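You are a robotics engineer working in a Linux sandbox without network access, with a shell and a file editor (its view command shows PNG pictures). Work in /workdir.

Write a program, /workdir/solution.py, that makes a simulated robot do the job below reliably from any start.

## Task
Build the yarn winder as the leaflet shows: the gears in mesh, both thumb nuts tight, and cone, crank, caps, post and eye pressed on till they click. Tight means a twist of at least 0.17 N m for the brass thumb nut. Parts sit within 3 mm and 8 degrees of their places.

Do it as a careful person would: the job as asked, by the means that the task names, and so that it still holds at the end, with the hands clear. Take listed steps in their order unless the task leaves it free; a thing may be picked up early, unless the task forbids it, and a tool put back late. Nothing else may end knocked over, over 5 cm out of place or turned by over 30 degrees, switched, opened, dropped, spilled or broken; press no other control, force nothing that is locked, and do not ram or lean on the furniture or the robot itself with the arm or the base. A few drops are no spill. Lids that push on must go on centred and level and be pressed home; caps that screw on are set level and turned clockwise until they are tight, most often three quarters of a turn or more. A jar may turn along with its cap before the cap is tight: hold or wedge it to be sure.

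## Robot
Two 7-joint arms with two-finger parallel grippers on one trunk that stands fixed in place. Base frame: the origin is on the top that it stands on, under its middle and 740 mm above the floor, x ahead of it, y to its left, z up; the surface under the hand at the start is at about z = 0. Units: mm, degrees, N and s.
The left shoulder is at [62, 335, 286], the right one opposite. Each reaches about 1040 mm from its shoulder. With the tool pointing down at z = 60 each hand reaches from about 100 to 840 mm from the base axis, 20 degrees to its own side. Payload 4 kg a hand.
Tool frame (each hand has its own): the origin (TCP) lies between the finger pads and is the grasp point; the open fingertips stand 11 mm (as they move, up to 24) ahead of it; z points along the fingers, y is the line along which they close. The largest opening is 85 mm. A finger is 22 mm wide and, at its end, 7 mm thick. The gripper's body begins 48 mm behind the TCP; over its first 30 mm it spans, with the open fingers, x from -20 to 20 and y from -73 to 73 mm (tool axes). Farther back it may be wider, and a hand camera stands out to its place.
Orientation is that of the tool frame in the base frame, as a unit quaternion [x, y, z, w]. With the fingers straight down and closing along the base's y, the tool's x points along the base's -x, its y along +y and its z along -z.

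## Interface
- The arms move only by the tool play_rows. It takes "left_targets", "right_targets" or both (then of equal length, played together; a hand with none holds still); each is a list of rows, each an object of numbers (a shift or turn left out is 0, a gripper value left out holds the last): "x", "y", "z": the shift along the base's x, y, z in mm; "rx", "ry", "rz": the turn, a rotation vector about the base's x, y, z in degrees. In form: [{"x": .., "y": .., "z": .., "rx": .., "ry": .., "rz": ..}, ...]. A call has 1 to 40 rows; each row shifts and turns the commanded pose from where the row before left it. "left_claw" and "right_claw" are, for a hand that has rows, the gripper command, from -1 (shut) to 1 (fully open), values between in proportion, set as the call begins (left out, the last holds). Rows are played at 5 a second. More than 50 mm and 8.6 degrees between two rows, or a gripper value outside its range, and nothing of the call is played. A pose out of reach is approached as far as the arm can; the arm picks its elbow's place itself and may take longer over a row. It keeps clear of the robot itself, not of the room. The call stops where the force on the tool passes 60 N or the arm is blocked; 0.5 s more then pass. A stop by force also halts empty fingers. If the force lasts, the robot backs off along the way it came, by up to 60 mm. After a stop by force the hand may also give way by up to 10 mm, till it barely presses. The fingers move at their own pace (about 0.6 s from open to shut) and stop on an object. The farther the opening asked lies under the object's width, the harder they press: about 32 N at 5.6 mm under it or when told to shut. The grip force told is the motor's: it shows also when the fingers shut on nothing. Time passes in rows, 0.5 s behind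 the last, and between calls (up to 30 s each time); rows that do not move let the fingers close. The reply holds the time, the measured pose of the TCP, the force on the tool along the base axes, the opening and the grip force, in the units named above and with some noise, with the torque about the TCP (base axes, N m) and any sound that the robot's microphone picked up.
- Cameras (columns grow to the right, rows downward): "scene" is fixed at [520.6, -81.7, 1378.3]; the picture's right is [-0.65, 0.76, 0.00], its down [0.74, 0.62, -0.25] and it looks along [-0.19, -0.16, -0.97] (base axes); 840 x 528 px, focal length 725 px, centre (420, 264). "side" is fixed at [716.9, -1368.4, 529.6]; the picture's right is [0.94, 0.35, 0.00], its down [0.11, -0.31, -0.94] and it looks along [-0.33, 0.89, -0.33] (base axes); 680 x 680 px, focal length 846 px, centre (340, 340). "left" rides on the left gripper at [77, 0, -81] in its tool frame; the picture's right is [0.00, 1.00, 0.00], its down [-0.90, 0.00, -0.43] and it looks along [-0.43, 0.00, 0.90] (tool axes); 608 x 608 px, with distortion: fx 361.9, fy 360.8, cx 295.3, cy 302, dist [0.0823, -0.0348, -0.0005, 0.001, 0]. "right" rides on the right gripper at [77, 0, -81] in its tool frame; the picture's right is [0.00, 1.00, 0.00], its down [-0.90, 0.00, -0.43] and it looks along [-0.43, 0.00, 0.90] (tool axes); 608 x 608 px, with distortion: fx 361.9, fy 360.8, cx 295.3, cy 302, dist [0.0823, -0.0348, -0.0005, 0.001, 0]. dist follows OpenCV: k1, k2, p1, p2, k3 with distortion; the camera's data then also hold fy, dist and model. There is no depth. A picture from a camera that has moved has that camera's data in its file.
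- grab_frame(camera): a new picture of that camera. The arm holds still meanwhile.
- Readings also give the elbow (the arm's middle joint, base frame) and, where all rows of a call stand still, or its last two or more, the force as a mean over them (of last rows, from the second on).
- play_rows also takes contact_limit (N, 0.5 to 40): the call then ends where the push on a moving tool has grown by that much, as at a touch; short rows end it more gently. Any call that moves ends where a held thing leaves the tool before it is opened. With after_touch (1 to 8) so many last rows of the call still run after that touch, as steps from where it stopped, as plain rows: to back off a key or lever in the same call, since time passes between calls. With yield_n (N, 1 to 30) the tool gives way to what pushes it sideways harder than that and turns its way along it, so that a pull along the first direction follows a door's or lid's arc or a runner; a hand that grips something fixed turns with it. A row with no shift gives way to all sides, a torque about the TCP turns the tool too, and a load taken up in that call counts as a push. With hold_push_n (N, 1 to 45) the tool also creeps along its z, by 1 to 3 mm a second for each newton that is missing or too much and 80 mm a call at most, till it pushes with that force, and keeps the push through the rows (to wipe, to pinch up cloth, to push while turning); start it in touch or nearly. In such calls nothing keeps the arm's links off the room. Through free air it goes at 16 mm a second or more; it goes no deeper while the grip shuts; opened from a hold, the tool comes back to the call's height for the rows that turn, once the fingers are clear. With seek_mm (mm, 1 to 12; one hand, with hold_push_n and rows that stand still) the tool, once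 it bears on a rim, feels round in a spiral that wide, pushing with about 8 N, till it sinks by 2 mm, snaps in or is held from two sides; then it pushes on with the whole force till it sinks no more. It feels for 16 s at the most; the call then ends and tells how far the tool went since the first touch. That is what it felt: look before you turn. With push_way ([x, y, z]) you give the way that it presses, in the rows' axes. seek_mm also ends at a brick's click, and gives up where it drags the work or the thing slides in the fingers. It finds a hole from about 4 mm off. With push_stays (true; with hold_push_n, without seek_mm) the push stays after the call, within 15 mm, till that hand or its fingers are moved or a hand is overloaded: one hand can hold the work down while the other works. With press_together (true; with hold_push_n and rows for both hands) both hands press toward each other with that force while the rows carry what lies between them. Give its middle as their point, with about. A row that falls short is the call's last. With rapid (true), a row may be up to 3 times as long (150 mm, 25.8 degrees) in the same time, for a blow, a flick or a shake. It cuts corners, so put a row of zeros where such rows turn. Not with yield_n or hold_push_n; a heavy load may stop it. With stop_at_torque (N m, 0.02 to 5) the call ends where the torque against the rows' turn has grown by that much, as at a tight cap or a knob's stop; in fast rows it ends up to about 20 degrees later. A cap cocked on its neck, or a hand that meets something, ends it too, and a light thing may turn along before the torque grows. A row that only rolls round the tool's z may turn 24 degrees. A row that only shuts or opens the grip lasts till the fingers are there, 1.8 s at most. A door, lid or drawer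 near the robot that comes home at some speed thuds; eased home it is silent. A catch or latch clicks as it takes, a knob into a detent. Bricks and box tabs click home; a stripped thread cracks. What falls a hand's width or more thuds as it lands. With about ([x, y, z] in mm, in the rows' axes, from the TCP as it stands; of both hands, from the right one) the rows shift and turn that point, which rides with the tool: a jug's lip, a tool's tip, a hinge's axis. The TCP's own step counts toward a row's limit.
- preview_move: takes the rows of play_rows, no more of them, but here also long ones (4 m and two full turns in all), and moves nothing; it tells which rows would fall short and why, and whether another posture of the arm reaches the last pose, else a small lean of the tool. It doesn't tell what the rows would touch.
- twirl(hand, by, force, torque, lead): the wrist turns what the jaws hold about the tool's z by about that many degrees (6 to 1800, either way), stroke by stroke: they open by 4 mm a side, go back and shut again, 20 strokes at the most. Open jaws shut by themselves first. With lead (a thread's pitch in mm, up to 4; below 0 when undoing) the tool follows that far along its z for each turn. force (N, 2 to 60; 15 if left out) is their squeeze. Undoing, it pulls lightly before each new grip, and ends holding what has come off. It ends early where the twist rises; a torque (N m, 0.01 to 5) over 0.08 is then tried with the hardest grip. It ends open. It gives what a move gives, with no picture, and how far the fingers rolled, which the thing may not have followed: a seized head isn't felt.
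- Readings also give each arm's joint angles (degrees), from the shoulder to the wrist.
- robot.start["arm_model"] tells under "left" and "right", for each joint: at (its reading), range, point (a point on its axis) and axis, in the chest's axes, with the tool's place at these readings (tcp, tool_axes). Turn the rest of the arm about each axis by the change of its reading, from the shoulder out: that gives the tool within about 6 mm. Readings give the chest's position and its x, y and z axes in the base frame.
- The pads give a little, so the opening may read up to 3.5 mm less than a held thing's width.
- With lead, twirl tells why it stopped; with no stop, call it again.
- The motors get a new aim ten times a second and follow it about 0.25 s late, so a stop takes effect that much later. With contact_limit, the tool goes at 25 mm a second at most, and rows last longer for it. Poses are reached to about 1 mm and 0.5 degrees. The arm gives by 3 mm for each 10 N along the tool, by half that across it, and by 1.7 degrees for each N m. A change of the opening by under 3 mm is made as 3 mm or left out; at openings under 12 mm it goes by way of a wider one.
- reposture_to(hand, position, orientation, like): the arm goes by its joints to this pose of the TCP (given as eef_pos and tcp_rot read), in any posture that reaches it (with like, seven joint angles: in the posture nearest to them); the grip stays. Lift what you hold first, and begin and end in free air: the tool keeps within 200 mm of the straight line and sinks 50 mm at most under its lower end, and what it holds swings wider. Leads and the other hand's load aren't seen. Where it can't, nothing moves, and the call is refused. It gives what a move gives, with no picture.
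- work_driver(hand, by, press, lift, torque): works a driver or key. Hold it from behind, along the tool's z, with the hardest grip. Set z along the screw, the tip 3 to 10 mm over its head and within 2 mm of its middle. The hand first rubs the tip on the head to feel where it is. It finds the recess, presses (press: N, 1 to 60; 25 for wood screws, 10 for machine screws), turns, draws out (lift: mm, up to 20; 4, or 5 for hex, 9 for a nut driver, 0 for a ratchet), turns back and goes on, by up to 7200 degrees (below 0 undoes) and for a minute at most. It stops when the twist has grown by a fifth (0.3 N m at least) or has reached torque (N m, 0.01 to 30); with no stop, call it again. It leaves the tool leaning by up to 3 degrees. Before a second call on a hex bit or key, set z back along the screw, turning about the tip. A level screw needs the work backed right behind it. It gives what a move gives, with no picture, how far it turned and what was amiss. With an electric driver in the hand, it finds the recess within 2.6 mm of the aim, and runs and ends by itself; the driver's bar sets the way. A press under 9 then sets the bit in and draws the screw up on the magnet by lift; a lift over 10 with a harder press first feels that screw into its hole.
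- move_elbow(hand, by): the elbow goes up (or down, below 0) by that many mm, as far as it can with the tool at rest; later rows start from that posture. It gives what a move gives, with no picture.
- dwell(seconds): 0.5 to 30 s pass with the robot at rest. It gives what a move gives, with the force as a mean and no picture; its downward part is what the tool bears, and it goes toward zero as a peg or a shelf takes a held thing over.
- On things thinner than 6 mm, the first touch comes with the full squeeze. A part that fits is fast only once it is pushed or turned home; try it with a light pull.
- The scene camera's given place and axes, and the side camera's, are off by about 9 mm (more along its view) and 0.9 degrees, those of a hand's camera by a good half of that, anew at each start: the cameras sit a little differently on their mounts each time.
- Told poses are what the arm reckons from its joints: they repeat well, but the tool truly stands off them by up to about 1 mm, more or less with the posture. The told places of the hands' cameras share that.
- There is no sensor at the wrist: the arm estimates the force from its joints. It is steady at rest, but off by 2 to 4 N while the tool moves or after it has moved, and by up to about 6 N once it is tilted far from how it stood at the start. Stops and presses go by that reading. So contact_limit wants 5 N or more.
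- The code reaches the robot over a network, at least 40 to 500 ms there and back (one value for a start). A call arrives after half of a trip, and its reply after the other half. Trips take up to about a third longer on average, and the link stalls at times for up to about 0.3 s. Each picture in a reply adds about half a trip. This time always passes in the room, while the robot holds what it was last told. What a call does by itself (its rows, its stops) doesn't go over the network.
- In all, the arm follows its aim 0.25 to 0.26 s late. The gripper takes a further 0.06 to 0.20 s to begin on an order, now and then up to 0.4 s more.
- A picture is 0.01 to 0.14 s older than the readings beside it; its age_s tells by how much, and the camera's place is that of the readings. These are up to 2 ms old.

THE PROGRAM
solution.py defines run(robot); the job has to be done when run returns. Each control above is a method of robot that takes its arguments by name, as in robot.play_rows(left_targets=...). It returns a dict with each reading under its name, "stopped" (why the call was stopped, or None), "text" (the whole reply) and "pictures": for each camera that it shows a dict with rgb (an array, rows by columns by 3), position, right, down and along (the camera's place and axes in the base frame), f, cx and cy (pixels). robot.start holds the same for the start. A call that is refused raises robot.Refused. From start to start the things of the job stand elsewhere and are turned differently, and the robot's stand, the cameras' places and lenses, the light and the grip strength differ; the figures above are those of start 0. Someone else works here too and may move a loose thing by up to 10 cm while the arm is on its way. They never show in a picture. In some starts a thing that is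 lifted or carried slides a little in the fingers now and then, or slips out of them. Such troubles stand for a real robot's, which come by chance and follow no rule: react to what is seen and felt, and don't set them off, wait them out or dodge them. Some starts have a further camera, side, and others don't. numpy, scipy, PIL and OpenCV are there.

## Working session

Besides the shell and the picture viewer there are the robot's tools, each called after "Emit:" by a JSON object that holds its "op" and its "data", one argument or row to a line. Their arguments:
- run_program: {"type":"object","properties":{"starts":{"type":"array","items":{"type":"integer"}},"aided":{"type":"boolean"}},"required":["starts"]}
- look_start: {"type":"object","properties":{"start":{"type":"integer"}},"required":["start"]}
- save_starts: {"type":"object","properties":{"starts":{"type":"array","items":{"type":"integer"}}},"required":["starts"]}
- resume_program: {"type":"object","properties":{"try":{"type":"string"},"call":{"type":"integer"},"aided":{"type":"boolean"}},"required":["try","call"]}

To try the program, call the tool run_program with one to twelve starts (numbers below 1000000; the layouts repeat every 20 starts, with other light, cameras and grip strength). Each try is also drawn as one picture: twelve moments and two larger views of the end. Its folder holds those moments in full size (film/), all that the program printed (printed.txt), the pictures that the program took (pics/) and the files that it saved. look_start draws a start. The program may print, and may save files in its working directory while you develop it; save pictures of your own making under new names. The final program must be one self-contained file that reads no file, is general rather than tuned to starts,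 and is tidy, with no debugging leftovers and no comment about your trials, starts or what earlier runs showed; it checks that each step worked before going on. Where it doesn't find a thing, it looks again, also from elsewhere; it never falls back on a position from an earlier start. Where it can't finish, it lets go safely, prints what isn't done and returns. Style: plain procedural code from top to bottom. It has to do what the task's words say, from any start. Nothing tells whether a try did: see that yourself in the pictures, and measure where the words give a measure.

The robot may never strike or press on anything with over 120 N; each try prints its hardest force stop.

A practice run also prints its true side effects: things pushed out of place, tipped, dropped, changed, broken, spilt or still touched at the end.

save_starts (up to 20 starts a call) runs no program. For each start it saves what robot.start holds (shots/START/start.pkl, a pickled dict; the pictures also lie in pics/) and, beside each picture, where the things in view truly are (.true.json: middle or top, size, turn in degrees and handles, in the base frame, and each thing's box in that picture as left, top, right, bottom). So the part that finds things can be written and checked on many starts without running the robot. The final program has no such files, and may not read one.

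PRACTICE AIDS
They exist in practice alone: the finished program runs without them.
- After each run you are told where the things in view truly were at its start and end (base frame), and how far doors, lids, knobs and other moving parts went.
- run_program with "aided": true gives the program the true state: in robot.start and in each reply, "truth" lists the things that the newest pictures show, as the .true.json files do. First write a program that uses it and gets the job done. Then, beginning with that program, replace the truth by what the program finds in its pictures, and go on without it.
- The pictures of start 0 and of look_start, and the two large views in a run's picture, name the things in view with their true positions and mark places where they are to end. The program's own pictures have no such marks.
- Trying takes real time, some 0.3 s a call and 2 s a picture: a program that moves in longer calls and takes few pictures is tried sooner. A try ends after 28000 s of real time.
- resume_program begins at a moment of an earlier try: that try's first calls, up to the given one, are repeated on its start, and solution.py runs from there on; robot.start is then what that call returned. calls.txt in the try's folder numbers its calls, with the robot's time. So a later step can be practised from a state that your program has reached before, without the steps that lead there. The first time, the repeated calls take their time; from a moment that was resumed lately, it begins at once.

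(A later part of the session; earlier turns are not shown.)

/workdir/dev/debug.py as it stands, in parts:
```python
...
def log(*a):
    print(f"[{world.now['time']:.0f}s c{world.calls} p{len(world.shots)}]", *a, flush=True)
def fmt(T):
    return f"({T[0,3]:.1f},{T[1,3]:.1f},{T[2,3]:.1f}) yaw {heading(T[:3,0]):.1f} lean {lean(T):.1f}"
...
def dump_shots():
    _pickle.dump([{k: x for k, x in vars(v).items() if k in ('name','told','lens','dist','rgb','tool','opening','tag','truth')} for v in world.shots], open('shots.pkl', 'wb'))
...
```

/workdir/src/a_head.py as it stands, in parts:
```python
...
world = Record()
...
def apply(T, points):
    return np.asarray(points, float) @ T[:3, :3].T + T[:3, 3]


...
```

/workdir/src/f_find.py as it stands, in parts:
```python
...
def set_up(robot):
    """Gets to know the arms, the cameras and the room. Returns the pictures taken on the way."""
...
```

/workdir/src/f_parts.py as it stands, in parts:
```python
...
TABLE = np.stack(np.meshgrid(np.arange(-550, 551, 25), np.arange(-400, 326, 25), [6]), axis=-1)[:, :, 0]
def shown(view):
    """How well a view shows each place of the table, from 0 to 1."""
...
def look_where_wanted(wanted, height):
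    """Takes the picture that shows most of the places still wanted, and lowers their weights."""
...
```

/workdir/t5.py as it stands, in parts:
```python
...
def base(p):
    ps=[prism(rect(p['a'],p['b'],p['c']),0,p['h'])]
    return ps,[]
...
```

```bash
cd /workdir && cat src/e_motion.py src/f_find.py src/f_parts.py
```

```text
# ---------------------------------------------------------------- moving

def command(control, **arguments):
    """Calls a control of the robot and keeps its readings. Returns why it stopped early, or None."""
    world.now = getattr(world.robot, control)(**arguments)
    world.calls += 1  #D
    world.clicks += any(sound in world.now["text"].partition("heard:")[2] for sound in ("snap", "click"))
    if world.now["stopped"] and "as much as was asked" not in world.now["stopped"]: log("   stopped:", control, world.now["stopped"])  #D
    if "sound" in world.now["text"] or "heard" in world.now["text"]: log("   SOUND", said())  #D
    for thing in world.things:
        if thing.hand:
            thing.T = tool(thing.hand) @ thing.in_hand
            if opening(thing.hand) < 0.6 * thing.width:
                lose(thing)
                raise Setback(f"the {thing.kind} slipped out of the fingers")
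    return world.now["stopped"]


def lose(part):
    """Takes a part off the map and notes where to begin the search for it."""
    world.things, world.last_seen = all_but(part), part.T[:3, 3]


def held_by(hand):
    return next((thing for thing in world.things if thing.hand == hand), None)


def as_rows(steps):
    return [dict(zip(("x", "y", "z", "rx", "ry", "rz"), map(float, step))) for step in steps]


def play(hand, steps, width=None, **options):
    """Plays steps of the tool, with the jaws told to go to a width. Returns why it stopped early, or None."""
    if width is not None:
        options[hand + "_claw"] = float(np.clip(width / 42.5 - 1, -1, 1))
    for i in range(0, len(steps), 40):
        stopped = command("play_rows", **{hand + "_targets": as_rows(steps[i:i + 40])}, **options)
        if stopped:
            return stopped
    return None


def still(count):
    return [np.zeros(6)] * count


def steps_along(start, poses):
    """The fewest allowed steps through a dense list of poses."""
    steps, reached, previous = [], start, start
    for T in poses:
        step = step_between(reached, T)
        if norm(step[:3]) > 45 or norm(step[3:]) > 8.3:
            steps.append(step_between(reached, previous))
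            reached = previous
        previous = T
    return steps + [step_between(reached, previous)]


def go_straight(hand, goal, width=None, pace=30, **options):
    start = tool(hand)
    poses = [start] + line(start, goal, pace, 8)
    return play(hand, [step_between(a, b) for a, b in zip(poses, poses[1:])], width, **options)


def set_jaws(hand, width):
    play(hand, still(1), width)


def room_at(hand, T, cloud, width):
    """How much room the hand and its load have at pose T."""
    boxes, load = hand_boxes(width), held_by(hand)
    room = min(clearance(boxes, T, cloud), above_table(boxes, T) + 3)
    if load:
        boxes, at = part_boxes(load.kind), T @ load.in_hand
        room = min(room, clearance(boxes, at, cloud), above_table(boxes, at) + 3)
    return room


def joint_path(hand, q1, q2):
    count = int(np.abs(q2 - q1).sum() / 2) + 2
    Q = np.linspace(q1, q2, count)
    return Q, list(forward(world.arms[hand], Q)[2])


def routes(hand, goal):
    """Yields ways to the goal as lists of legs: up, across with the joints turning evenly, and down."""
    start, arm = tool(hand), world.arms[hand]
    step = step_between(start, goal)
    if norm(step[:3]) < 200 and norm(step[3:]) < 50:
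        yield [line(start, goal, 10, 2)]
    heights = [max(start[2, 3], goal[2, 3])]
    heights += [z for z in (110, 150, 200, 250, 310, 380) if z > heights[0] + 15]
    for height, inward in [(z, 0) for z in heights] + [(z, 130) for z in heights]:
        over = [pose(inward * unit((arm.shoulder - T[:3, 3]) * (1, 1, 0)) * (norm(arm.shoulder - T[:3, 3]) > 560))
                @ raised(T, height - T[2, 3]) for T in (start, goal)]
        first, exact = converge(arm, joints(hand)[None], over[0])
        last = postures(hand, over[1])
        if not exact[0] or not len(last):
            continue
        for q in last[np.argsort(strain(arm, last) + 0.3 * np.abs(last - first).sum(axis=1))][:2]:
            Q, across = joint_path(hand, first[0], q)
            if all(links_are_free(hand, between) for between in Q[::10]):
                across = [raised(T, max(height - T[2, 3], 0)) for T in across[1:-1]] + [over[1]]
                yield [line(start, over[0], 10, 2), across, line(over[1], goal, 10, 2)]


def is_free(hand, legs, cloud, width):
    poses = [T for leg in legs for T in leg]
    ends = [(T, room_at(hand, T, cloud, width)) for T in (tool(hand), poses[-1])]
    for T in poses[::2]:
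        needed = min([18] + [room - 2 + 0.1 * norm(T[:2, 3] - end[:2, 3]) for end, room in ends])
        if room_at(hand, T, cloud, width) < needed:
            return False
    return True


def is_in_reach(hand, steps):
    """Asks the robot whether it can follow the steps."""
    poses = list(itertools.accumulate(steps, stepped, initial=tool(hand)))
    poses = [poses[i] for i in np.unique(np.linspace(0, len(steps), 41).round().astype(int))]
    rows = as_rows([step_between(a, b) for a, b in zip(poses, poses[1:])])
    text = world.robot.preview_move(**{hand + "_targets": rows})["text"]
    world.calls += 1  #D
    if "short" in text: log("   preview:", text[:300])  #D
    return "short" not in text


def is_at(hand, goal):
    step = step_between(tool(hand), goal)
    return norm(step[:3]) < 5 and norm(step[3:]) < 3


def follow_route(hand, goal, width):
    cloud, tries = obstacles(), 0
    for legs in routes(hand, goal):
        if not is_free(hand, legs, cloud, max(opening(hand), width or 0)):
            continue
        steps, start = [], tool(hand)
        for leg in legs:
            if norm(step_between(start, leg[-1])) > 0.01 or len(leg) > 1:
                steps += steps_along(start, leg) + still(1)
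            start = leg[-1]
        if not steps:
            return True
        if is_in_reach(hand, steps):
            play(hand, steps, width)
            return is_at(hand, goal)
        tries += 1
        if tries == 4:
            break
    return False


def change_posture(hand, goal):
    """Takes the arm, high up, into the easiest posture for a pose above the goal."""
    high = raised(goal, max(300 - goal[2, 3], 0))
    q = easiest_posture(hand, high)
    if q is None or not follow_route(hand, raised(tool(hand), max(300 - tool(hand)[2, 3], 0)), None):
        return False
    log("   reposture", hand, q.round())  #D
    try:
        command("reposture_to", hand=hand, position=high[:3, 3].tolist(), like=q.tolist(),
                orientation=Rotation.from_matrix(high[:3, :3]).as_quat().tolist())
    except world.robot.Refused as e:
        log("   refused", e)  #D
        return False
    return True


def travel(hand, goal, width=None):
    """Takes the tool to a pose in free air. Tells whether it got there."""
    q = easiest_posture(hand, goal)
    if q is None:
        return False
    world.last_hand = hand
    make_way(other_hand(hand), np.vstack([links(hand, between) for between in np.linspace(joints(hand), q, 5)]))
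    return follow_route(hand, goal, width) or (change_posture(hand, goal) and follow_route(hand, goal, width))


def make_way(hand, points):
    """Parks an idle arm if it is near the points that the other arm is about to pass."""
    def distance(q):
        return cdist(links(hand, q)[2:], points).min()

    now = distance(joints(hand))
    if now > 250:
        return
    shoulder, cloud, choices = world.arms[hand].shoulder, obstacles(), []
    for azimuth, (radius, height) in itertools.product(range(-60, 141, 20), ((430, 340), (300, 430))):
        T = pose(shoulder * (1, 1, 0)) @ spin(azimuth * np.sign(shoulder[1])) @ pointing((radius, 0, height), 180)
        q = easiest_posture(hand, T)
        if q is not None and distance(q) > now + 20 and room_at(hand, T, cloud, 85) >= 25:
            choices.append((min(distance(q), 330) + 0.1 * (radius - abs(azimuth - 80)), T))
    for _, T in sorted(choices, key=lambda choice: -choice[0])[:8]:
        if follow_route(hand, T, None):
            return
# ---------------------------------------------------------------- finding the base and the room

def purple(view):
    return (view.lab[..., 1] - view.lab[..., 2] > 30) & (view.clear > 0)


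def spot_base(view):
    """Lays the base's outline over the purple that a view shows. Returns how well it is filled, and its pose."""
    ground = np.stack(np.meshgrid(np.arange(-100, 900, 4), np.arange(-800, 800, 4), [12]), axis=-1)[:, :, 0]
    pixels = project(view, ground)
    cover = sample(np.float32(purple(view)), pixels) * in_sight(view, pixels)
    patch = np.stack(np.meshgrid(np.arange(-136, 137, 4), np.arange(-136, 137, 4), [0]), axis=-1)[:, :, 0]
    best = (0, 0, (0, 0))
    for yaw in range(-180, 0, 3):
        outside = np.max(np.abs(apply(spin(-yaw), patch)[..., :2]) - (110, 40), axis=-1)
        kernel = (outside <= 0) * 1.0 - (np.abs(outside - 14) < 6)
        fill = cv2.filter2D(np.float32(cover), -1, np.float32(kernel / np.sum(outside <= 0)))
        best = max(best, (fill.max(), yaw, np.unravel_index(fill.argmax(), fill.shape)))
    return best[0], pose(ground[best[2]] * (1, 1, 0)) @ spin(best[1])


def find_base():
    """The rough pose of the base. Where the arms hide it, they draw back and all cameras look."""
    best = spot_base(world.first_views["scene"])
    for radius, yaw in ((330, 180), (330, 90), (330, 270), (480, 180)):
        if best[0] > 0.75:
            break
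        for hand in HANDS:
            foot = world.arms[hand].shoulder * (1, 1, 0)
            follow_route(hand, pose(foot) @ spin(heading(tool(hand)[:3, 3] - foot)) @ pointing((radius, 0, 380), yaw), None)
        best = max([best] + [spot_base(photograph(name)) for name in ("scene", *HANDS)], key=lambda found: found[0])
    log("base spotted", best[0], fmt(best[1]))  #D
    if best[0] < 0.45:
        raise Setback("the base was not found")
    return best[1]


def lay_out_room():
    """Places the wall, and for now the leaflet, by the base."""
    world.room = world.base.T
    world.wall = np.r_[-world.room[:3, 1], world.room[:3, 1] @ world.room[:3, 3] + 340]
    world.leaflet.T = world.room @ pose((0, 160, 0))
    note_room()


def view_from(hand, T):
    """A stand-in for the view that a hand's camera would have at tool pose T."""
    first = world.first_views[hand]
    return Record(**{**vars(first), "told": T @ inv(first.tool) @ first.told})


def look_down(target, height, worth, hands=HANDS):
    """Takes a picture of a place on the table from the viewpoint that is worth most. None if there is no way."""
    cloud, options = obstacles(), []
    for hand, yaw, tilt in itertools.product(hands, range(0, 360, 30), (20, 0, -25, -45)):
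        T = pointing((0, 0, height), yaw, tilt)
        T = pose(target * (1, 1, 0) - on_level(view_from(hand, T), [(304, 225)], 0)[0]) @ T
        cost = effort(hand, [T], 85, cloud, 25) + 30 * (hand != world.last_hand)
        if cost < np.inf:
            options.append((worth(view_from(hand, T)) * np.exp(-cost / 400), hand, T))
    for _, hand, T in sorted(options, key=lambda option: -option[0])[:4]:
        if travel(hand, T, 85):
            return photograph(hand)
    return None


def fit_base(views, spread):
    """Fits the base and the camera's mount together, first by colour and then by edges. Returns the score."""
    for view in views:
        view.outline = cv2.GaussianBlur(np.float32(purple(view)) * 60, (0, 0), 1)[..., None]
    start = world.base.T
    spread = (spread, spread, 0.1, 0, 0, spread / 4)
    T = fit_thing(world.base, views, spread, reaches=(30, 20, 12, 8, 4), calibrate=True, layer="outline")[0]
    world.base.T, score = fit_thing(world.base, views, spread, T, reaches=(4, 3, 2, 1.5, 1.5), calibrate=True)
    log("fit base", views[0].name, len(views), step_between(start, world.base.T), world.mounts[views[0].name], "%.2f" % score)  #D
    return score


def calibrate(hand, base_known):
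    """Finds how a hand's camera sits on its mount, from views of the base taken from different sides."""
    views = []

    def worth(view):
        corners = in_sight(view, project(view, apply(world.base.T, SHAPES["base"].solids[0][1])), 25)
        novelty = min([norm(step_between(view.told, earlier.told)[3:]) for earlier in views] + [110])
        return (0.05 + corners.mean()) * novelty

    for count in range(6):
        view = look_down(world.base.T[:3, 3], 135, worth, [hand])
        if view is None:
            break
        fill, T = spot_base(view)
        log("calib view", hand, fmt(view.tool), "fill %.2f" % fill, step_between(world.base.T, T))  #D
        if fill > 0.5 and norm(T[:3, 3] - world.base.T[:3, 3]) > 30:
            views, world.base.T, base_known = [], T, False
        views.append(view)
        if len(views) >= 3:
            world.mounts.pop(hand, None)
            if fit_base(views, 0.3 if base_known else 10) > 0.4:
                for v in views: keep("calib", v, None, 304, 1)  #D
                return views
    raise Setback(f"the {hand} camera could not be checked on the base")


def find_leaflet(views):
    """Tries the leaflet's outline and panels at all likely places, and fits the best."""
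    scores, start = 0, world.room @ pose((0, 165, 0))
    shifts = np.array(list(itertools.product(range(-72, 73, 4), range(-32, 33, 4), [0])))
    for view in views:
        points = visible_edges(view, [Record(kind="leaflet", T=start)], [])[0][::4]
        light = view.lab[..., 0]
        lines = np.minimum(np.hypot(cv2.Sobel(light, -1, 1, 0), cv2.Sobel(light, -1, 0, 1)), 25) * view.clear
        lines = cv2.GaussianBlur(lines, (0, 0), 1.5) - cv2.GaussianBlur(lines, (0, 0), 6)
        if len(points):
            pixels = [project(view, apply(start @ spin(yaw) @ inv(start), points) + shifts[:, None] @ start[:3, :3].T)
                      for yaw in range(-4, 5)]
            scores = scores + np.array([np.sum(sample(lines, p) * in_sight(view, p), axis=1) for p in pixels])
    yaw, shift = np.unravel_index(np.argmax(scores), np.shape(scores))
    start = start @ pose(shifts[shift], (0, 0, yaw - 4))
    world.leaflet.T, score = fit_thing(world.leaflet, views, (4, 4, 0.1, 0, 0, 1), start, reaches=(4, 2, 1.5))
    log("leaflet", fmt(inv(world.room) @ start), fmt(inv(world.room) @ world.leaflet.T), "%.2f" % score)  #D
    note_room()


def set_up(robot):
    """Gets to know the arms, the cameras and the room. Returns the pictures taken on the way."""
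    vars(world).update(robot=robot, now=robot.start, mounts={}, things=[], barred=[], clicks=0, last_hand=None,
                       last_seen=None, wall=np.array([-1, 0, 0, 2000]), built={})
    world.calls, world.shots = 0, []  #D
    world.arms = {hand: read_arm(robot.start, hand) for hand in HANDS}
    world.first_views = {name: make_view(name, robot.start["pictures"][name]) for name in ("scene", *HANDS)}
    add_thing("pole", np.eye(4))
    for hand in HANDS:
        add_thing("foot", pose(world.arms[hand].shoulder * (1, 1, 0)))
    note_room()
    world.base = world.built["base"] = add_thing("base", find_base())
    world.leaflet = add_thing("leaflet", np.eye(4))
    lay_out_room()
    first, second = sorted(HANDS, key=lambda hand: abs(norm(world.arms[hand].shoulder - world.base.T[:3, 3]) - 520))
    views = calibrate(first, False)
    lay_out_room()
    views += calibrate(second, True)
    find_leaflet(views)
    return views
# ---------------------------------------------------------------- finding the parts

def lying(kind, roll=0):
    """The pose in which a part rests on its side, with the side at this heading in its own frame up."""
    shape, T = SHAPES[kind], pose(turn=(0, -90, 0)) @ spin(-roll)
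    hull = cv2.convexHull(np.float32(apply(T, shape.corners)[:, [0, 2]]))[:, 0]
    after = np.roll(hull, -1, axis=0)
    weight_at = apply(T, shape.centroid)[0]
    under = (hull[:, 0] <= weight_at) != (after[:, 0] <= weight_at)
    run = (after - hull)[under][np.argmin((hull + after)[under, 1])]
    T = pose(turn=(0, wrap(heading(run), 180), 0)) @ T
    return raised(T, -apply(T, shape.corners)[:, 2].min())


TABLE = np.stack(np.meshgrid(np.arange(-550, 551, 25), np.arange(-400, 326, 25), [6]), axis=-1)[:, :, 0]


def shown(view):
    """How well a view shows each place of the table, from 0 to 1."""
    points, eye = apply(world.room, TABLE.reshape(-1, 3)), camera(view)[:3, 3]
    quality = np.clip((700 - norm(points - eye, axis=1)) / 300, 0, 1) * in_sight(view, project(view, points), 25)
    for thing in world.things:
        if SHAPES[thing.kind].radius > 150:
            back, index = inv(thing.T), np.flatnonzero(quality)
            quality[index[hidden(SHAPES[thing.kind], apply(back, eye), apply(back, points[index]))]] = 0
    return quality.reshape(TABLE.shape[:2])


def look_where_wanted(wanted, height):
    """Takes the picture that shows most of the places still wanted, and lowers their weights."""
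    dense = cv2.GaussianBlur(wanted, (0, 0), 3, borderType=cv2.BORDER_CONSTANT)
    target = TABLE[np.unravel_index(dense.argmax(), dense.shape)]
    view = look_down(apply(world.room, target), height, lambda view: np.sum(wanted * shown(view)))
    wanted *= 1 - 0.4 * (norm(TABLE - target, axis=2) < 90)
    if view:
        wanted *= 1 - 0.8 * shown(view)
    return view
```

```bash
cd /workdir && cat src/g_plan.py src/h_handle.py src/i_build.py dev/debug.py dev/xlib.py
```

```text
# ---------------------------------------------------------------- choosing hands and grasps

def hold(z, width, depth, yaws=None, x=0.0):
    """A place to grip a part: how wide it is there, how far the fingertips pass it, and the yaws unless it is round."""
    return Record(point=np.array([x, 0, z]), width=width, depth=depth, yaws=yaws, endwise=False)


def endwise(length, depth, x=0.0):
    """A grip on top and bottom of a part that lies on its side."""
    return Record(point=np.array([x, 0, length / 2]), width=length, depth=depth, yaws=(90, -90), endwise=True)


HOLDS = {
    "bush": [hold(15, 12.6, 7)],
    "pinion": [hold(44, 20, 9)],
    "double gear": [hold(29, 20, 6)],
    "drive gear": [hold(44, 20, 9)],
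    "spacer": [hold(22, 16, 8)],
    "bridge": [hold(4, 32, 7, (0, 180))],
    "nut": [hold(9, 25, 6)],
    "platter": [hold(19, 23.8, 6)],
    "cone": [hold(50, 33.5, 8), hold(59, 32, 8), endwise(77.7, 8)],
    "green cap": [hold(7, 26.8, 5)],
    "crank": [hold(7, 28, 5.5, (0, 180), x=-3), hold(31, 7.7, 7, x=CRANK_PIN), endwise(13, 6, x=5)],
    "grip": [hold(13, 19.8, 7)],
    "end cap": [hold(6, 16, 4)],
    "post": [hold(79, 13.8, 9, (0, 90, 180, 270))],
    "eye": [hold(8, 14, 6, (90, 270)), hold(22.8, 17, 6, (0, 180)), endwise(31.3, 5)],
}
GAP = 14


def grasps(kind, T, tilts):
    """Ways to grip a part that rests at T: records with the hold and the tool's pose in the part's frame."""
    result = []
    for rank, place in enumerate(HOLDS[kind]):
        level = heading(T[2, :2])
        yaws = place.yaws or (range(0, 360, 15) if abs(T[2, 2]) > 0.97 else (level, level + 180))
        boxes, tip = hand_boxes(place.width), fingertip(place.width)
        for yaw, tilt in itertools.product(yaws, tilts):
            aim = pointing(place.point, yaw, tilt)
            if place.endwise:
                aim, tilt = pose(place.point) @ spin(level + tilt) @ pose(turn=(yaw, 0, 0)), 90
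            if abs((T @ aim)[2, 1]) > 0.2 or lean(T @ aim) < 117:
                continue
            side = 5 * np.sign((T @ aim)[2, 0]) * (lean(T @ aim) < 170)
            for shift, depth in ((0, place.depth), (0, 0.75 * place.depth), (side, 5), (side, 3)):
                G = aim @ pose((shift, 0, depth - tip))
                if above_table(boxes, T @ G) > 1.3:
                    result.append(Record(hold=place, G=G, tilt=tilt, cost=30 * rank + 3 * (place.depth - depth)))
                    break
    return result


def stand_off(kind, grasp):
    """How far back from a grasp the fingers are clear of the part, and the camera sees it well."""
    return max(55, 20 + fingertip(grasp.hold.width) - apply(inv(grasp.G), SHAPES[kind].corners)[:, 2].min())


def effort(hand, poses, width, cloud, least_room=3.0):
    """What it costs to have the hand at these poses; infinite where it has no room or can't reach."""
    if any(hand == barred and norm(step_between(poses[0], T)) < 12 for barred, T in world.barred):
        return np.inf
    boxes = hand_boxes(width)
    room = min(clearance(boxes, T, cloud) for T in poses)
    if room < least_room or min(above_table(boxes, T) for T in poses) < 1:
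        return np.inf
    Q = []
    for T in (poses[0], poses[-1]):
        Q.append(easiest_posture(hand, T))
        if Q[-1] is None:
            return np.inf
    return strain(world.arms[hand], np.array(Q)).max() + 4 * max(14 - room, 0)


def effort_on_table(hand, kind, T, grasp, cloud):
    """The cost of taking up, or setting down, a part at T."""
    own = apply(T, SHAPES[kind].cloud)
    poses = [backed(T @ grasp.G, stand_off(kind, grasp) * share) for share in (0, 0.3, 0.6, 1)]
    if min(clearance(hand_boxes(grasp.hold.width + gap), poses[0], own) for gap in (4, GAP)) < 0.8:
        return np.inf
    return grasp.cost + effort(hand, poses, grasp.hold.width + GAP, cloud)


def seat_of(step):
    below = world.built[step.on].T if step.on in world.built else seat_of(step_for(step.on))
    return below @ step.place


def best_seat(hand, step, G, width, cloud):
    """Of the turns of the part that are alike in its seat, the easiest for this grasp: its cost and the turn."""
    seat = seat_of(step)
    turns = np.arange(0, 360, step.alike)
    if step.alike < 90:
        across = heading(world.base.T[:3, 0]) - heading((seat @ G)[:3, 1]) + 90
        turns = across + turns + (0 if step.fit != "thread" else step.sweep / 2)
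    if step.fit == "thread":
        turns = turns[[0, len(turns) // 2]]
    best = (np.inf, 0)
    for turn in turns:
        T = seat @ spin(turn) @ G
        cost = effort(hand, [raised(T, height) for height in (0, 20, 40, 70)], width + 8, cloud, 1.5)
        if step.sweep and cost < np.inf:
            swept = T @ spin(step.sweep)
            cost = max(cost, effort(hand, [swept], width + 8, cloud, 1.5))
            if cost < np.inf and abs(easiest_posture(hand, swept)[6] - easiest_posture(hand, T)[6]) > 150:
                continue
        best = min(best, (cost, turn))
    return best


def direct_plan(step, part, T, seat_costs):
    """The easiest way to take the part from T straight to its seat: cost, hand and grasp."""
    best = (np.inf, None, None)
    if lean(T) > 10:
        return best
    cloud = obstacles(part)
    for hand, grasp in itertools.product(HANDS, grasps(part.kind, T, [0])):
        key = (hand, grasp.cost, round(heading(grasp.G[:3, 1])) % 360 * (step.alike >= 90))
        if key not in seat_costs:
            seat_costs[key] = best_seat(hand, step, grasp.G, grasp.hold.width, cloud)[0]
        cost = seat_costs[key] + 25 * (hand != world.last_hand)
        if cost < best[0]:
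            cost += effort_on_table(hand, part.kind, T, grasp, cloud)
            best = (cost, hand, grasp) if cost < best[0] else best
    return best


def free_spots(part, hand):
    """Empty places on the mat, those first that are roomy and handy."""
    grid = np.array([(x, y, 0) for x in range(-350, 351, 25) for y in range(-260, 111, 25) if not -185 < y < -115])
    spots = apply(world.room, grid)
    cloud = obstacles(part)[::3]
    room = np.array([norm(cloud[:, :2] - spot[:2], axis=1).min() for spot in spots])
    room -= norm(SHAPES[part.kind].corners[:, :2], axis=1).max()
    reach = np.array([np.abs(norm(spots[:, :2] - world.arms[h].shoulder[:2], axis=1) - 470) for h in HANDS])
    cost = (np.maximum(reach[HANDS.index(hand)] - 90, 0) + 0.4 * np.maximum(reach - 150, 0).sum(axis=0)
            + 3 * np.maximum(70 - room, 0) + 0.15 * norm(grid, axis=1) + 40 * (grid[:, 1] < -150))
    chosen = []
    for i in np.argsort(cost):
        if room[i] > 22 and len(chosen) < 14 and all(norm(spots[i] - spot) > 55 for spot in chosen):
            chosen.append(spots[i])
    return chosen


def places_to_set_down(part, hand, grasp, attitude):
    """Yields poses where this hand can set the part down in an attitude, the easiest turns at each spot first."""
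    cloud = obstacles(part)
    for spot in free_spots(part, hand):
        options = [pose(spot) @ spin(yaw) @ attitude for yaw in range(0, 360, 20)]
        costs = [effort_on_table(hand, part.kind, T, grasp, cloud) for T in options]
        yield from (options[i] for i in np.argsort(costs)[:2] if costs[i] < np.inf)


def attitude_of(T):
    return pose((0, 0, T[2, 3])) @ pose(-T[:3, 3]) @ T


def ways_to_take(part, cloud):
    """All grasps on a loose part that have room and are in reach, as cost, hand and grasp, the easiest first."""
    ways = []
    for hand, grasp in itertools.product(HANDS, grasps(part.kind, part.T, range(-180, 180, 15))):
        slant = 180 - lean(part.T @ grasp.G)
        cost = effort_on_table(hand, part.kind, part.T, grasp, cloud) + 0.02 * (slant ** 2 + min(abs(grasp.tilt), 90) ** 2)
        if cost < np.inf:
            ways.append((cost, hand, grasp))
    return sorted(ways, key=lambda way: way[0])


def detour_plan(part):
    """A way to set the part down better, upright and in good reach if that can be done: hand, grasp and pose."""
    ways, seat_costs, second_best = ways_to_take(part, obstacles(part)), {}, None
    upright = {}
    for _, hand, grasp in ways:
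        if above_table(hand_boxes(grasp.hold.width), grasp.G) > 1.3:
            upright.setdefault((hand, grasp.tilt), grasp)
    for (hand, _), grasp in list(upright.items())[:8]:
        for T in itertools.islice(places_to_set_down(part, hand, grasp, np.eye(4)), 16):
            if direct_plan(step_for(part.kind), part, T, seat_costs)[0] < np.inf:
                return hand, grasp, T
            second_best = second_best or (hand, grasp, T)
    if second_best:
        return second_best
    for _, hand, grasp in ways[:12]:
        side = grasp.G[:3, 2] * (-1, -1, 0) + 1e-3 * grasp.G[:3, 0]
        attitude = lying(part.kind, heading(side)) if lean(part.T) > 150 else attitude_of(part.T)
        for T in places_to_set_down(part, hand, grasp, attitude):
            return hand, grasp, T
    return None


def parts_in_the_way(part):
    """The loose parts near one that has no room for a grasp, those first whose going alone would help."""
    near = [other for other in all_but(part, *world.built.values())
            if other.kind in HOLDS and norm(other.T[:2, 3] - part.T[:2, 3]) < 200]
    near.sort(key=lambda other: norm(other.T[:2, 3] - part.T[:2, 3]))
    if not ways_to_take(part, obstacles(part, *near)):
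        return []
    return sorted(near, key=lambda other: not ways_to_take(part, obstacles(part, other)))
# ---------------------------------------------------------------- taking, checking and setting down

def reach(hand, goal, width=None, work=None):
    """Travels to a pose; where that fails, the pose of the work there is not planned again."""
    if not travel(hand, goal, width):
        world.barred.append((hand, goal if work is None else work))
        raise Setback(f"the {hand} arm found no way")


def take(part, hand, grasp):
    """Looks at a part from close by, grips it and lifts it."""
    distance = stand_off(part.kind, grasp)
    reach(hand, backed(part.T @ grasp.G, distance), grasp.hold.width + GAP, part.T @ grasp.G)
    view = photograph(hand)
    look_at_loose_part(part, view)
    keep("take_" + part.kind, view, part.T[:3, 3], 150, 2)  #D
    goal = part.T @ grasp.G
    go_straight(hand, backed(goal, distance - 12), grasp.hold.width + GAP)
    go_straight(hand, goal, contact_limit=10)
    if is_at(hand, goal):
        set_jaws(hand, 0)
    log("take", part.kind, hand, "tilt", grasp.tilt, step_between(goal, tool(hand)), readings(hand))  #D
    if not -4 < opening(hand) - grasp.hold.width < 3:
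        set_jaws(hand, grasp.hold.width + GAP)
        go_straight(hand, backed(goal, distance))
        raise Setback(f"the grip on the {part.kind} failed")
    in_hand = inv(tool(hand)) @ part.T
    part.in_hand = pose((0, -apply(in_hand, grasp.hold.point)[1], 0)) @ in_hand
    part.hand, part.width, part.grasp = hand, grasp.hold.width, grasp
    go_straight(hand, raised(tool(hand), 35))


def look_at_held_part(part, view):
    """Measures how a part sits in the fingers, where it may have slid or swung."""
    frame = view.tool @ pose(apply(part.in_hand, part.grasp.hold.point))
    T, score = fit_thing(part, [view], (1, 0.4, 0.3, 0.3, 0.4, 2), frame=frame, reaches=(4, 2, 1.5))
    first = step_between(part.in_hand, inv(view.tool) @ T), score  #D
    for slide, swing in ((0, 0), (4, 0), (-4, 0), (0, 8), (0, -8), (0, 18), (0, -18), (9, 0)):
        start = frame @ pose((0, 0, slide), (0, swing, 0)) @ inv(frame) @ part.T
        other, other_score = fit_thing(part, [view], (3, 0.4, 3, 0.4, 6, 5), start, frame=frame, reaches=(9, 5, 3, 2, 1.5))
        if not slide and not swing: second = step_between(part.in_hand, inv(view.tool) @ other), other_score  #D
        if other_score > 1.12 * score:
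            T, score = other, other_score
    log("in hand", part.kind, "tight", first[0], "%.2f" % first[1], "loose", second[0], "%.2f" % second[1], "used", step_between(part.in_hand, inv(view.tool) @ T), "%.2f" % score)  #D
    part.T, part.in_hand = T, inv(view.tool) @ T


def let_go(part, gap=GAP):
    hand, part.hand = part.hand, None
    set_jaws(hand, part.width + gap)


def set_down(part, T):
    """Stands a held part on the table at pose T."""
    hand = part.hand
    reach(hand, raised(T, 30) @ inv(part.in_hand), work=T @ part.grasp.G)
    view = photograph(hand)
    look_at_held_part(part, view)
    keep("down_" + part.kind, view, part.T[:3, 3], 150, 2)  #D
    goal = T @ inv(part.in_hand)
    goal = raised(goal, max(2.5 - above_table(hand_boxes(part.width), goal), 0))
    go_straight(hand, raised(goal, 8))
    go_straight(hand, raised(goal, -2), pace=3, contact_limit=5)
    log("set down", part.kind, step_between(T, part.T), readings(hand))  #D
    let_go(part)
    part.T = T
    go_straight(hand, backed(tool(hand), stand_off(part.kind, part.grasp)))


def move_to_better_place(part):
    """Stands a part up in good reach, or else clears a neighbour away from it."""
    plan = detour_plan(part)
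    for other in [] if plan else parts_in_the_way(part):
        plan = detour_plan(other)
        if plan:
            part = other
            break
    if not plan:
        raise Setback(f"no hand can get at the {part.kind}")
    hand, grasp, T = plan
    log("detour", part.kind, hand, grasp.tilt, fmt(part.T), "to", fmt(T))  #D
    take(part, hand, grasp)
    set_down(part, T)


def fetch(step):
    """Gets a part for the step into a hand that can build it in."""
    for _ in range(6):
        seat_costs = {}
        plans = [direct_plan(step, part, part.T, seat_costs) + (part,) for part in loose_parts(step.kind)]
        cost, hand, grasp, part = min(plans, key=lambda plan: plan[0])
        if cost < np.inf:
            take(part, hand, grasp)
            return part
        move_to_better_place(part)
    raise Setback(f"the {step.kind} could not be brought to hand")
# ---------------------------------------------------------------- building

def make_step(name, kind, on, place, entry, fit="loose", alike=15, sweep=0):
    """entry: the height over its seat where the part meets what takes it. alike: the turn after which it looks the same."""
    return Record(name=name, kind=kind, on=on, place=pose(place), entry=entry, fit=fit, alike=alike, sweep=sweep)


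STEPS = [
    make_step("first bush", "bush", "base", (AXLES[0], 0, 14), 30),
    make_step("second bush", "bush", "base", (AXLES[1], 0, 14), 30),
    make_step("third bush", "bush", "base", (AXLES[2], 0, 14), 30),
    make_step("pinion", "pinion", "base", (AXLES[0], 0, 16.9), 27, alike=180),
    make_step("double gear", "double gear", "base", (AXLES[1], 0, 16.9), 27, alike=180),
    make_step("drive gear", "drive gear", "base", (AXLES[2], 0, 16.9), 27, alike=180),
    make_step("first spacer", "spacer", "base", (STUDS[0], 0, 14), 52),
    make_step("second spacer", "spacer", "base", (STUDS[1], 0, 14), 52),
    make_step("bridge", "bridge", "base", (15, 0, 46), 36, alike=360),
    make_step("first nut", "nut", "base", (STUDS[0], 0, 54), 12, "thread", sweep=72),
    make_step("second nut", "nut", "base", (STUDS[1], 0, 54), 12, "thread", sweep=72),
    make_step("platter", "platter", "pinion", (0, 0, 54.2), 11, "socket", sweep=100),
    make_step("cone", "cone", "platter", (0, 0, 10.6), 16, "click"),
    make_step("green cap", "green cap", "cone", (0, 0, 69.7), 8, "click"),
    make_step("crank", "crank", "drive gear", (0, 0, 54.2), 11, "click", alike=360),
    make_step("grip", "grip", "crank", (CRANK_PIN, 0, 13), 32),
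    make_step("end cap", "end cap", "crank", (CRANK_PIN, 0, 37.5), 7.5, "click"),
    make_step("post", "post", "base", (*POST_PEG, 14), 14.5, "click", alike=90),
    make_step("eye", "eye", "post", (0, 0, 91.7), 9.3, "click", alike=180),
]


def step_for(kind):
    return next(step for step in STEPS if step.kind == kind)


def look_at_winder(view):
    """Follows the winder, which stands loose, by the edges of all that is built so far."""
    things = list(world.built.values())
    level = pose((0, 0, -world.base.T[2, 3]))
    starts = [Record(kind=thing.kind, T=level @ thing.T) for thing in things]
    motion, score = fit_edges(starts, [view], (3, 3, 0.1, 0, 0, 1.5), (8, 5, 3, 2, 1.5), others=all_but(*things))
    log("winder", step_between(world.base.T, motion @ level @ world.base.T), "%.2f" % score)  #D
    for thing in things:
        thing.T = motion @ level @ thing.T


def look_at_turning_part(thing, view):
    """Measures how far a gear or the crank has turned on its axle."""
    fits = [fit_thing(thing, [view], (0.1, 0.1, 0.1, 0, 0, 8), thing.T @ spin(turn)) for turn in (0, -8, 8, -17, 17)]
    T, score = max(fits, key=lambda fit: fit[1] - 0.002 * abs(step_between(thing.T, fit[0])[5]))
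    log("turning", thing.kind, step_between(thing.T, T), [round(f[1], 2) for f in fits])  #D
    thing.T = thing.T @ spin(step_between(thing.T, T)[5])


def height_over(part, seat):
    return part.T[2, 3] - seat[2, 3]


def line_up(part, step):
    """Brings a held part just over its seat, by a picture of both. Returns the seat."""
    hand = part.hand
    cost, turn = best_seat(hand, step, inv(part.in_hand), part.width, obstacles(part))
    if cost == np.inf:
        raise Setback(f"the {part.kind} can't be put in as it is held")
    goal = seat_of(step) @ spin(turn) @ inv(part.in_hand)
    reach(hand, raised(goal, step.entry + 14), work=goal)
    view = photograph(hand)
    look_at_held_part(part, view)
    look_at_winder(view)
    if step.on in ("drive gear", "crank"):
        look_at_turning_part(world.built[step.on], view)
    keep("line_" + part.kind, view, part.T[:3, 3], 200, 2)  #D
    seat = seat_of(step) @ spin(turn)
    go_straight(hand, raised(seat, step.entry + 3) @ inv(part.in_hand))
    log("hover", step_between(seat, part.T), readings(hand))  #D
    return seat


def lower(part, seat, limit=7):
    go_straight(part.hand, raised(seat, -2) @ inv(part.in_hand), pace=4, contact_limit=limit)
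    log("lower", step_between(seat, part.T), readings(part.hand), said()[:0])  #D


def push(part, seat, force, **options):
    play(part.hand, still(4), hold_push_n=force, push_way=[0, 0, -1], **options)
    log("push", force, options, step_between(seat, part.T), readings(part.hand), said())  #D
import time as _time, pickle as _pickle
np.set_printoptions(precision=2, suppress=True, linewidth=200)
def log(*a):
    print(f"[{world.now['time']:.0f}s c{world.calls} p{len(world.shots)}]", *a, flush=True)
def fmt(T):
    return f"({T[0,3]:.1f},{T[1,3]:.1f},{T[2,3]:.1f}) yaw {heading(T[:3,0]):.1f} lean {lean(T):.1f}"
def overlay(view, things, centre=None, half=100, zoom=3):
    c = np.array([304, 304]) if centre is None else np.round(project(view, np.array(centre, float))).astype(int)
    M = np.float32([[zoom, 0, (half - c[0]) * zoom], [0, zoom, (half - c[1]) * zoom]])
    im = cv2.warpAffine(view.rgb, M, (int(2 * half * zoom), int(2 * half * zoom)), flags=cv2.INTER_CUBIC)
    if things:
        for p in visible_edges(view, things, [])[1]:
            cv2.circle(im, tuple(np.round(((p - c + half) * zoom) * 16).astype(int)), 12, (255, 0, 0), -1, cv2.LINE_AA, 4)
    return im
def keep(name, view, centre=None, half=100, zoom=3):
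    cv2.imwrite(f"o{len(world.shots):03d}_{name.replace(' ','_')}.jpg", overlay(view, world.things, centre, half, zoom)[..., ::-1], [1, 92])
def readings(hand):
    r = world.now
    return f"F {r.get(hand+'_mean force', r[hand+'_ft_force'])} M {r[hand+'_torque']} w {r[hand+'_gripper_width']} g {r[hand+'_grip_force']}"
def said():
    return ' | '.join(l for l in world.now['text'].split('\n') if not l.startswith(('left_', 'right_', 'chest', 'time', 'left joints', 'right joints')))
def dump_shots():
    _pickle.dump([{k: x for k, x in vars(v).items() if k in ('name','told','lens','dist','rgb','tool','opening','tag','truth')} for v in world.shots], open('shots.pkl', 'wb'))
LIMIT = [260, 2500]
def note_shot(view, reply):
    view.truth = reply.get('truth'); world.shots.append(view)
    if len(world.shots) > LIMIT[0] or world.calls > LIMIT[1]: raise KeyboardInterrupt('dev budget')
def thing(kind, T):
    t = Record(kind=kind, T=T, hand=None, in_hand=None, lost=False); world.things.append(t); return t
def load_state(robot):
    import base64, zlib
    d = _pickle.loads(zlib.decompress(base64.b64decode(STATE))); d.pop('P', None); vars(world).update(d); world.robot = robot; world.now = robot.start; world.shots = []; world.calls = 0; world.postures = {}
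def save_state(name):
    _pickle.dump({k:v for k,v in vars(world).items() if k not in('robot','shots','now','postures')}, open(f'state_{name.replace(" ","_")}.pkl','wb')); log('STATE', name, len(world.shots)+world.calls)
```

```bash
cd /workdir && cat mk.py mo.py pr.sh st.py mont.py dev/exp3.py && ls shots/0 shots/0/pics runs
```

```text
import sys,glob,re
# usage: mk.py [final] [extra files...]
final='final' in sys.argv
extra=[a for a in sys.argv[1:] if a.endswith('.py')]
out=sys.argv[sys.argv.index('-o')+1] if '-o' in sys.argv else 'solution.py'
extra=[e for e in extra if e!=out]
parts=[open(f).read().strip('\n') for f in sorted(glob.glob('src/*.py'))]
s='\n\n\n'.join(parts)+'\n'
if final:
    s=''.join(l for l in s.splitlines(True) if not l.rstrip().endswith('#D')).replace('Refused as e:','Refused:')
else:
    s+='\n\n'+open('dev/debug.py').read()+''.join('\n\n'+open(e).read() for e in extra)
compile(s,out,'exec');open(out,'w').write(s);print(out,len(s.splitlines()),'lines')
# mo.py run pattern... -> v/a.png montage of overlays
import sys,glob,cv2,os
from mont import *
run=glob.glob(f'runs/{sys.argv[1]}*')[0];fs=[]
size=int(os.environ.get('S',480));cols=int(os.environ.get('C',4))
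for p in sys.argv[2:]: fs+=sorted(glob.glob(f'{run}/*{p}*.jpg'))
mont([lab(cv2.resize(cv2.imread(f)[...,::-1],(size,size),interpolation=cv2.INTER_AREA),os.path.basename(f)[:-4]) for f in fs],min(cols,len(fs)),os.environ.get('O','v/a.png'));print(len(fs))
#!/bin/bash
sed -e 's/; the commanded pose[^|]*//g' -e 's/[a-z]* joints allow a turn[^]]*]//' -e 's/the force on the tool changed by as much as was asked/TOUCH/' runs/$1*/printed.txt | grep -v "stopped: play_rows stopped in row .*TOUCH" | cut -c1-${W:-240}
import sys,glob,base64,zlib
f=glob.glob(f'runs/{sys.argv[1]}*/state_{sys.argv[2]}.pkl')[0]
open('dev/state.py','w').write('STATE='+repr(base64.b64encode(zlib.compress(open(f,'rb').read())).decode())+'\n')
import pickle,sys,cv2,numpy as np
def mont(ims,cols,fn):
    h=max(i.shape[0] for i in ims);w=max(i.shape[1] for i in ims)
    o=np.zeros((h*((len(ims)+cols-1)//cols),w*cols,3),np.uint8)
    for k,i in enumerate(ims): o[k//cols*h:k//cols*h+i.shape[0],k%cols*w:k%cols*w+i.shape[1]]=i
    cv2.imwrite(fn,o[...,::-1])
def lab(im,t):
    im=np.ascontiguousarray(im).copy();cv2.putText(im,str(t),(3,14),0,.5,(255,255,0),1,cv2.LINE_AA);return im
def loose_parts(kind):
    return [t for t in world.things if t.kind==kind and all(t is not b for b in world.built.values())]
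def look_at_loose_part(part, view):
    rnd = HOLDS[part.kind][0].yaws is None and 'gear' not in part.kind and part.kind!='pinion' and lean(part.T)<10
    T, s = fit_thing(part, [view], (3,3,.2,0,0,0 if rnd else 8), reaches=(8,5,3,2,1.5))
    log('look', part.kind, step_between(part.T,T), '%.2f'%s)
    if s < .3:
        keep('miss', view, part.T[:3,3], 150, 2)
        tr = (view.truth or []) + (photograph('scene').truth or [])
        nm = {'green cap':'cone cap','crank':'purple crank','cone':'yarn cone'}.get(part.kind, part.kind)
        e = [e for e in tr if nm in e['name']][0]; log('MOVED', e)
        c = apply(part.T, SHAPES[part.kind].middle); part.T = pose((*(np.array(e['centre'])-c)[:2],0))@part.T
        raise Setback('moved')
    part.T = T
def run(robot):
    load_state(robot); world.barred=[]; world.last_hand='left'; world.clicks=0; world.room=world.base.T
    for t in world.things: t.lost=False
    T = world.things; by = lambda k: [t for t in T if t.kind==k]
    world.built = {'base':world.base}
    for st in STEPS[:11]:
        seat = seat_of(st); t = min(by(st.kind), key=lambda t: norm(t.T[:3,3]-seat[:3,3])); t.T = seat; world.built[st.name] = t
    p = by('platter')[0]; p.width=23.8; p.grasp=Record(hold=HOLDS['platter'][0], G=inv(p.in_hand))
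    thing('cone', pose((614.2,183.8,0))@spin(2.1)@lying('cone')); log(fmt(T[-1].T), apply(T[-1].T, SHAPES['cone'].middle))
    thing('crank', pose((605.9,-354.2,0))@spin(44.5)@lying('crank',97.4)); 
    thing('eye', pose((171.2,-354.9,0))@spin(-83)@lying('eye'))
    world.fixtures=fixtures_around(pose((527.08,-95,0))@spin(-91.23)@pose((-8.1,0,0)))
    try:
      for st in STEPS[11:]:
        for attempt in range(3):
          try:
            part = p if st.kind=='platter' else fetch(st); h = part.hand
            save_state(st.name)
            seat = line_up(part, st); lower(part, seat)
            if st.fit=='socket':
                h0=height_over(part, seat); turned=0
                while turned<100 and height_over(part, seat) > min(h0-1.2, st.entry-1):
                    turned+=10; goal=raised(seat@spin(-turned),height_over(part, seat))@inv(part.in_hand)
                    play(h, [step_between(tool(h),goal)/2]*2, hold_push_n=4); log('roll', step_between(seat, part.T), readings(h))
                seat=seat@spin(-turned); push(part, seat, 8, seek_mm=2)
            if height_over(part, seat) > st.entry-1.5: push(part, seat, 8, seek_mm=3)
            if st.fit!='loose':
                c = world.clicks
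                for f in (10,15,20,25,30,38):
                    push(part, seat, f)
                    if world.clicks>c or st.fit=='socket': break
            let_go(part, 8); part.T = seat; world.built[st.name] = part
            go_straight(h, raised(tool(h), 65)); v = photograph(h); look_at_winder(v)
            T2, s = fit_thing(part, [v], (.5,.5,3,0,0,5)); log('check', step_between(seat,T2), s, [e for e in v.truth if st.kind.split()[-1] in e['name']]); keep('done_'+st.kind, v, part.T[:3,3], 200, 2)
            break
          except Setback as e: log('SETBACK', e)
    finally:
        dump_shots()
runs:
002_start3
003_start3
004_start3
005_start3
006_start3
007_start3
008_start3
009_start3
010_start3
011_start3
012_start3
013_start3
014_start3
015_start3
016_start3
017_start3

shots/0:
pics
start.pkl

shots/0/pics:
000_left.json
000_left.png
000_left.true.json
000_right.json
000_right.png
000_right.true.json
000_scene.json
000_scene.png
000_scene.true.json
000_side.json
000_side.png
000_side.true.json
```

View /workdir/start0/pics/000_scene.png

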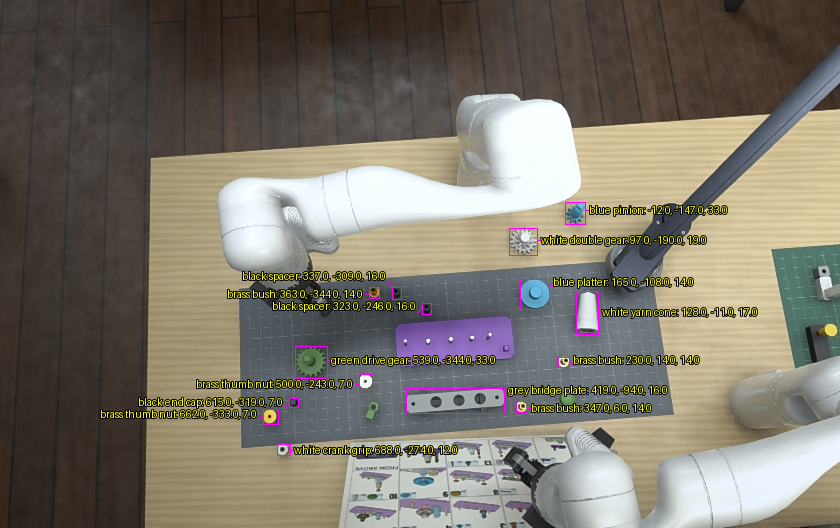

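```bash
cd /workdir && sed -i 's/if fill > 0.5 and norm(T/if fill > 0.75 and norm(T/' src/f_find.py && cat > dev/survey.py <<'EOF'
def run(robot):
    import traceback
    try:
        views = set_up(robot)
        log('mounts', world.mounts, 'base', fmt(world.base.T))
        wanted = np.ones(TABLE.shape[:2], np.float32)
        pts = apply(world.room, TABLE.reshape(-1,3))
        for v in views: wanted *= 1 - 0.8 * shown(v)
        for i in range(10):
            t0 = _time.process_time()
            v = look_where_wanted(wanted, 250)
            log('survey', v and v.name, v and fmt(v.tool), 'left %.0f' % wanted.sum(), 'cpu %.1f' % (_time.process_time()-t0))
    except Exception:
        traceback.print_exc()
    finally:
        dump_shots()
        _pickle.dump(dict(mounts=world.mounts, base=world.base.T, leaflet=world.leaflet.T, room=world.room, start={k:v for k,v in robot.start.items()}), open('meta.pkl','wb'))
EOF
python3 mk.py dev/survey.py
```

```text
solution.py 1416 lines
```

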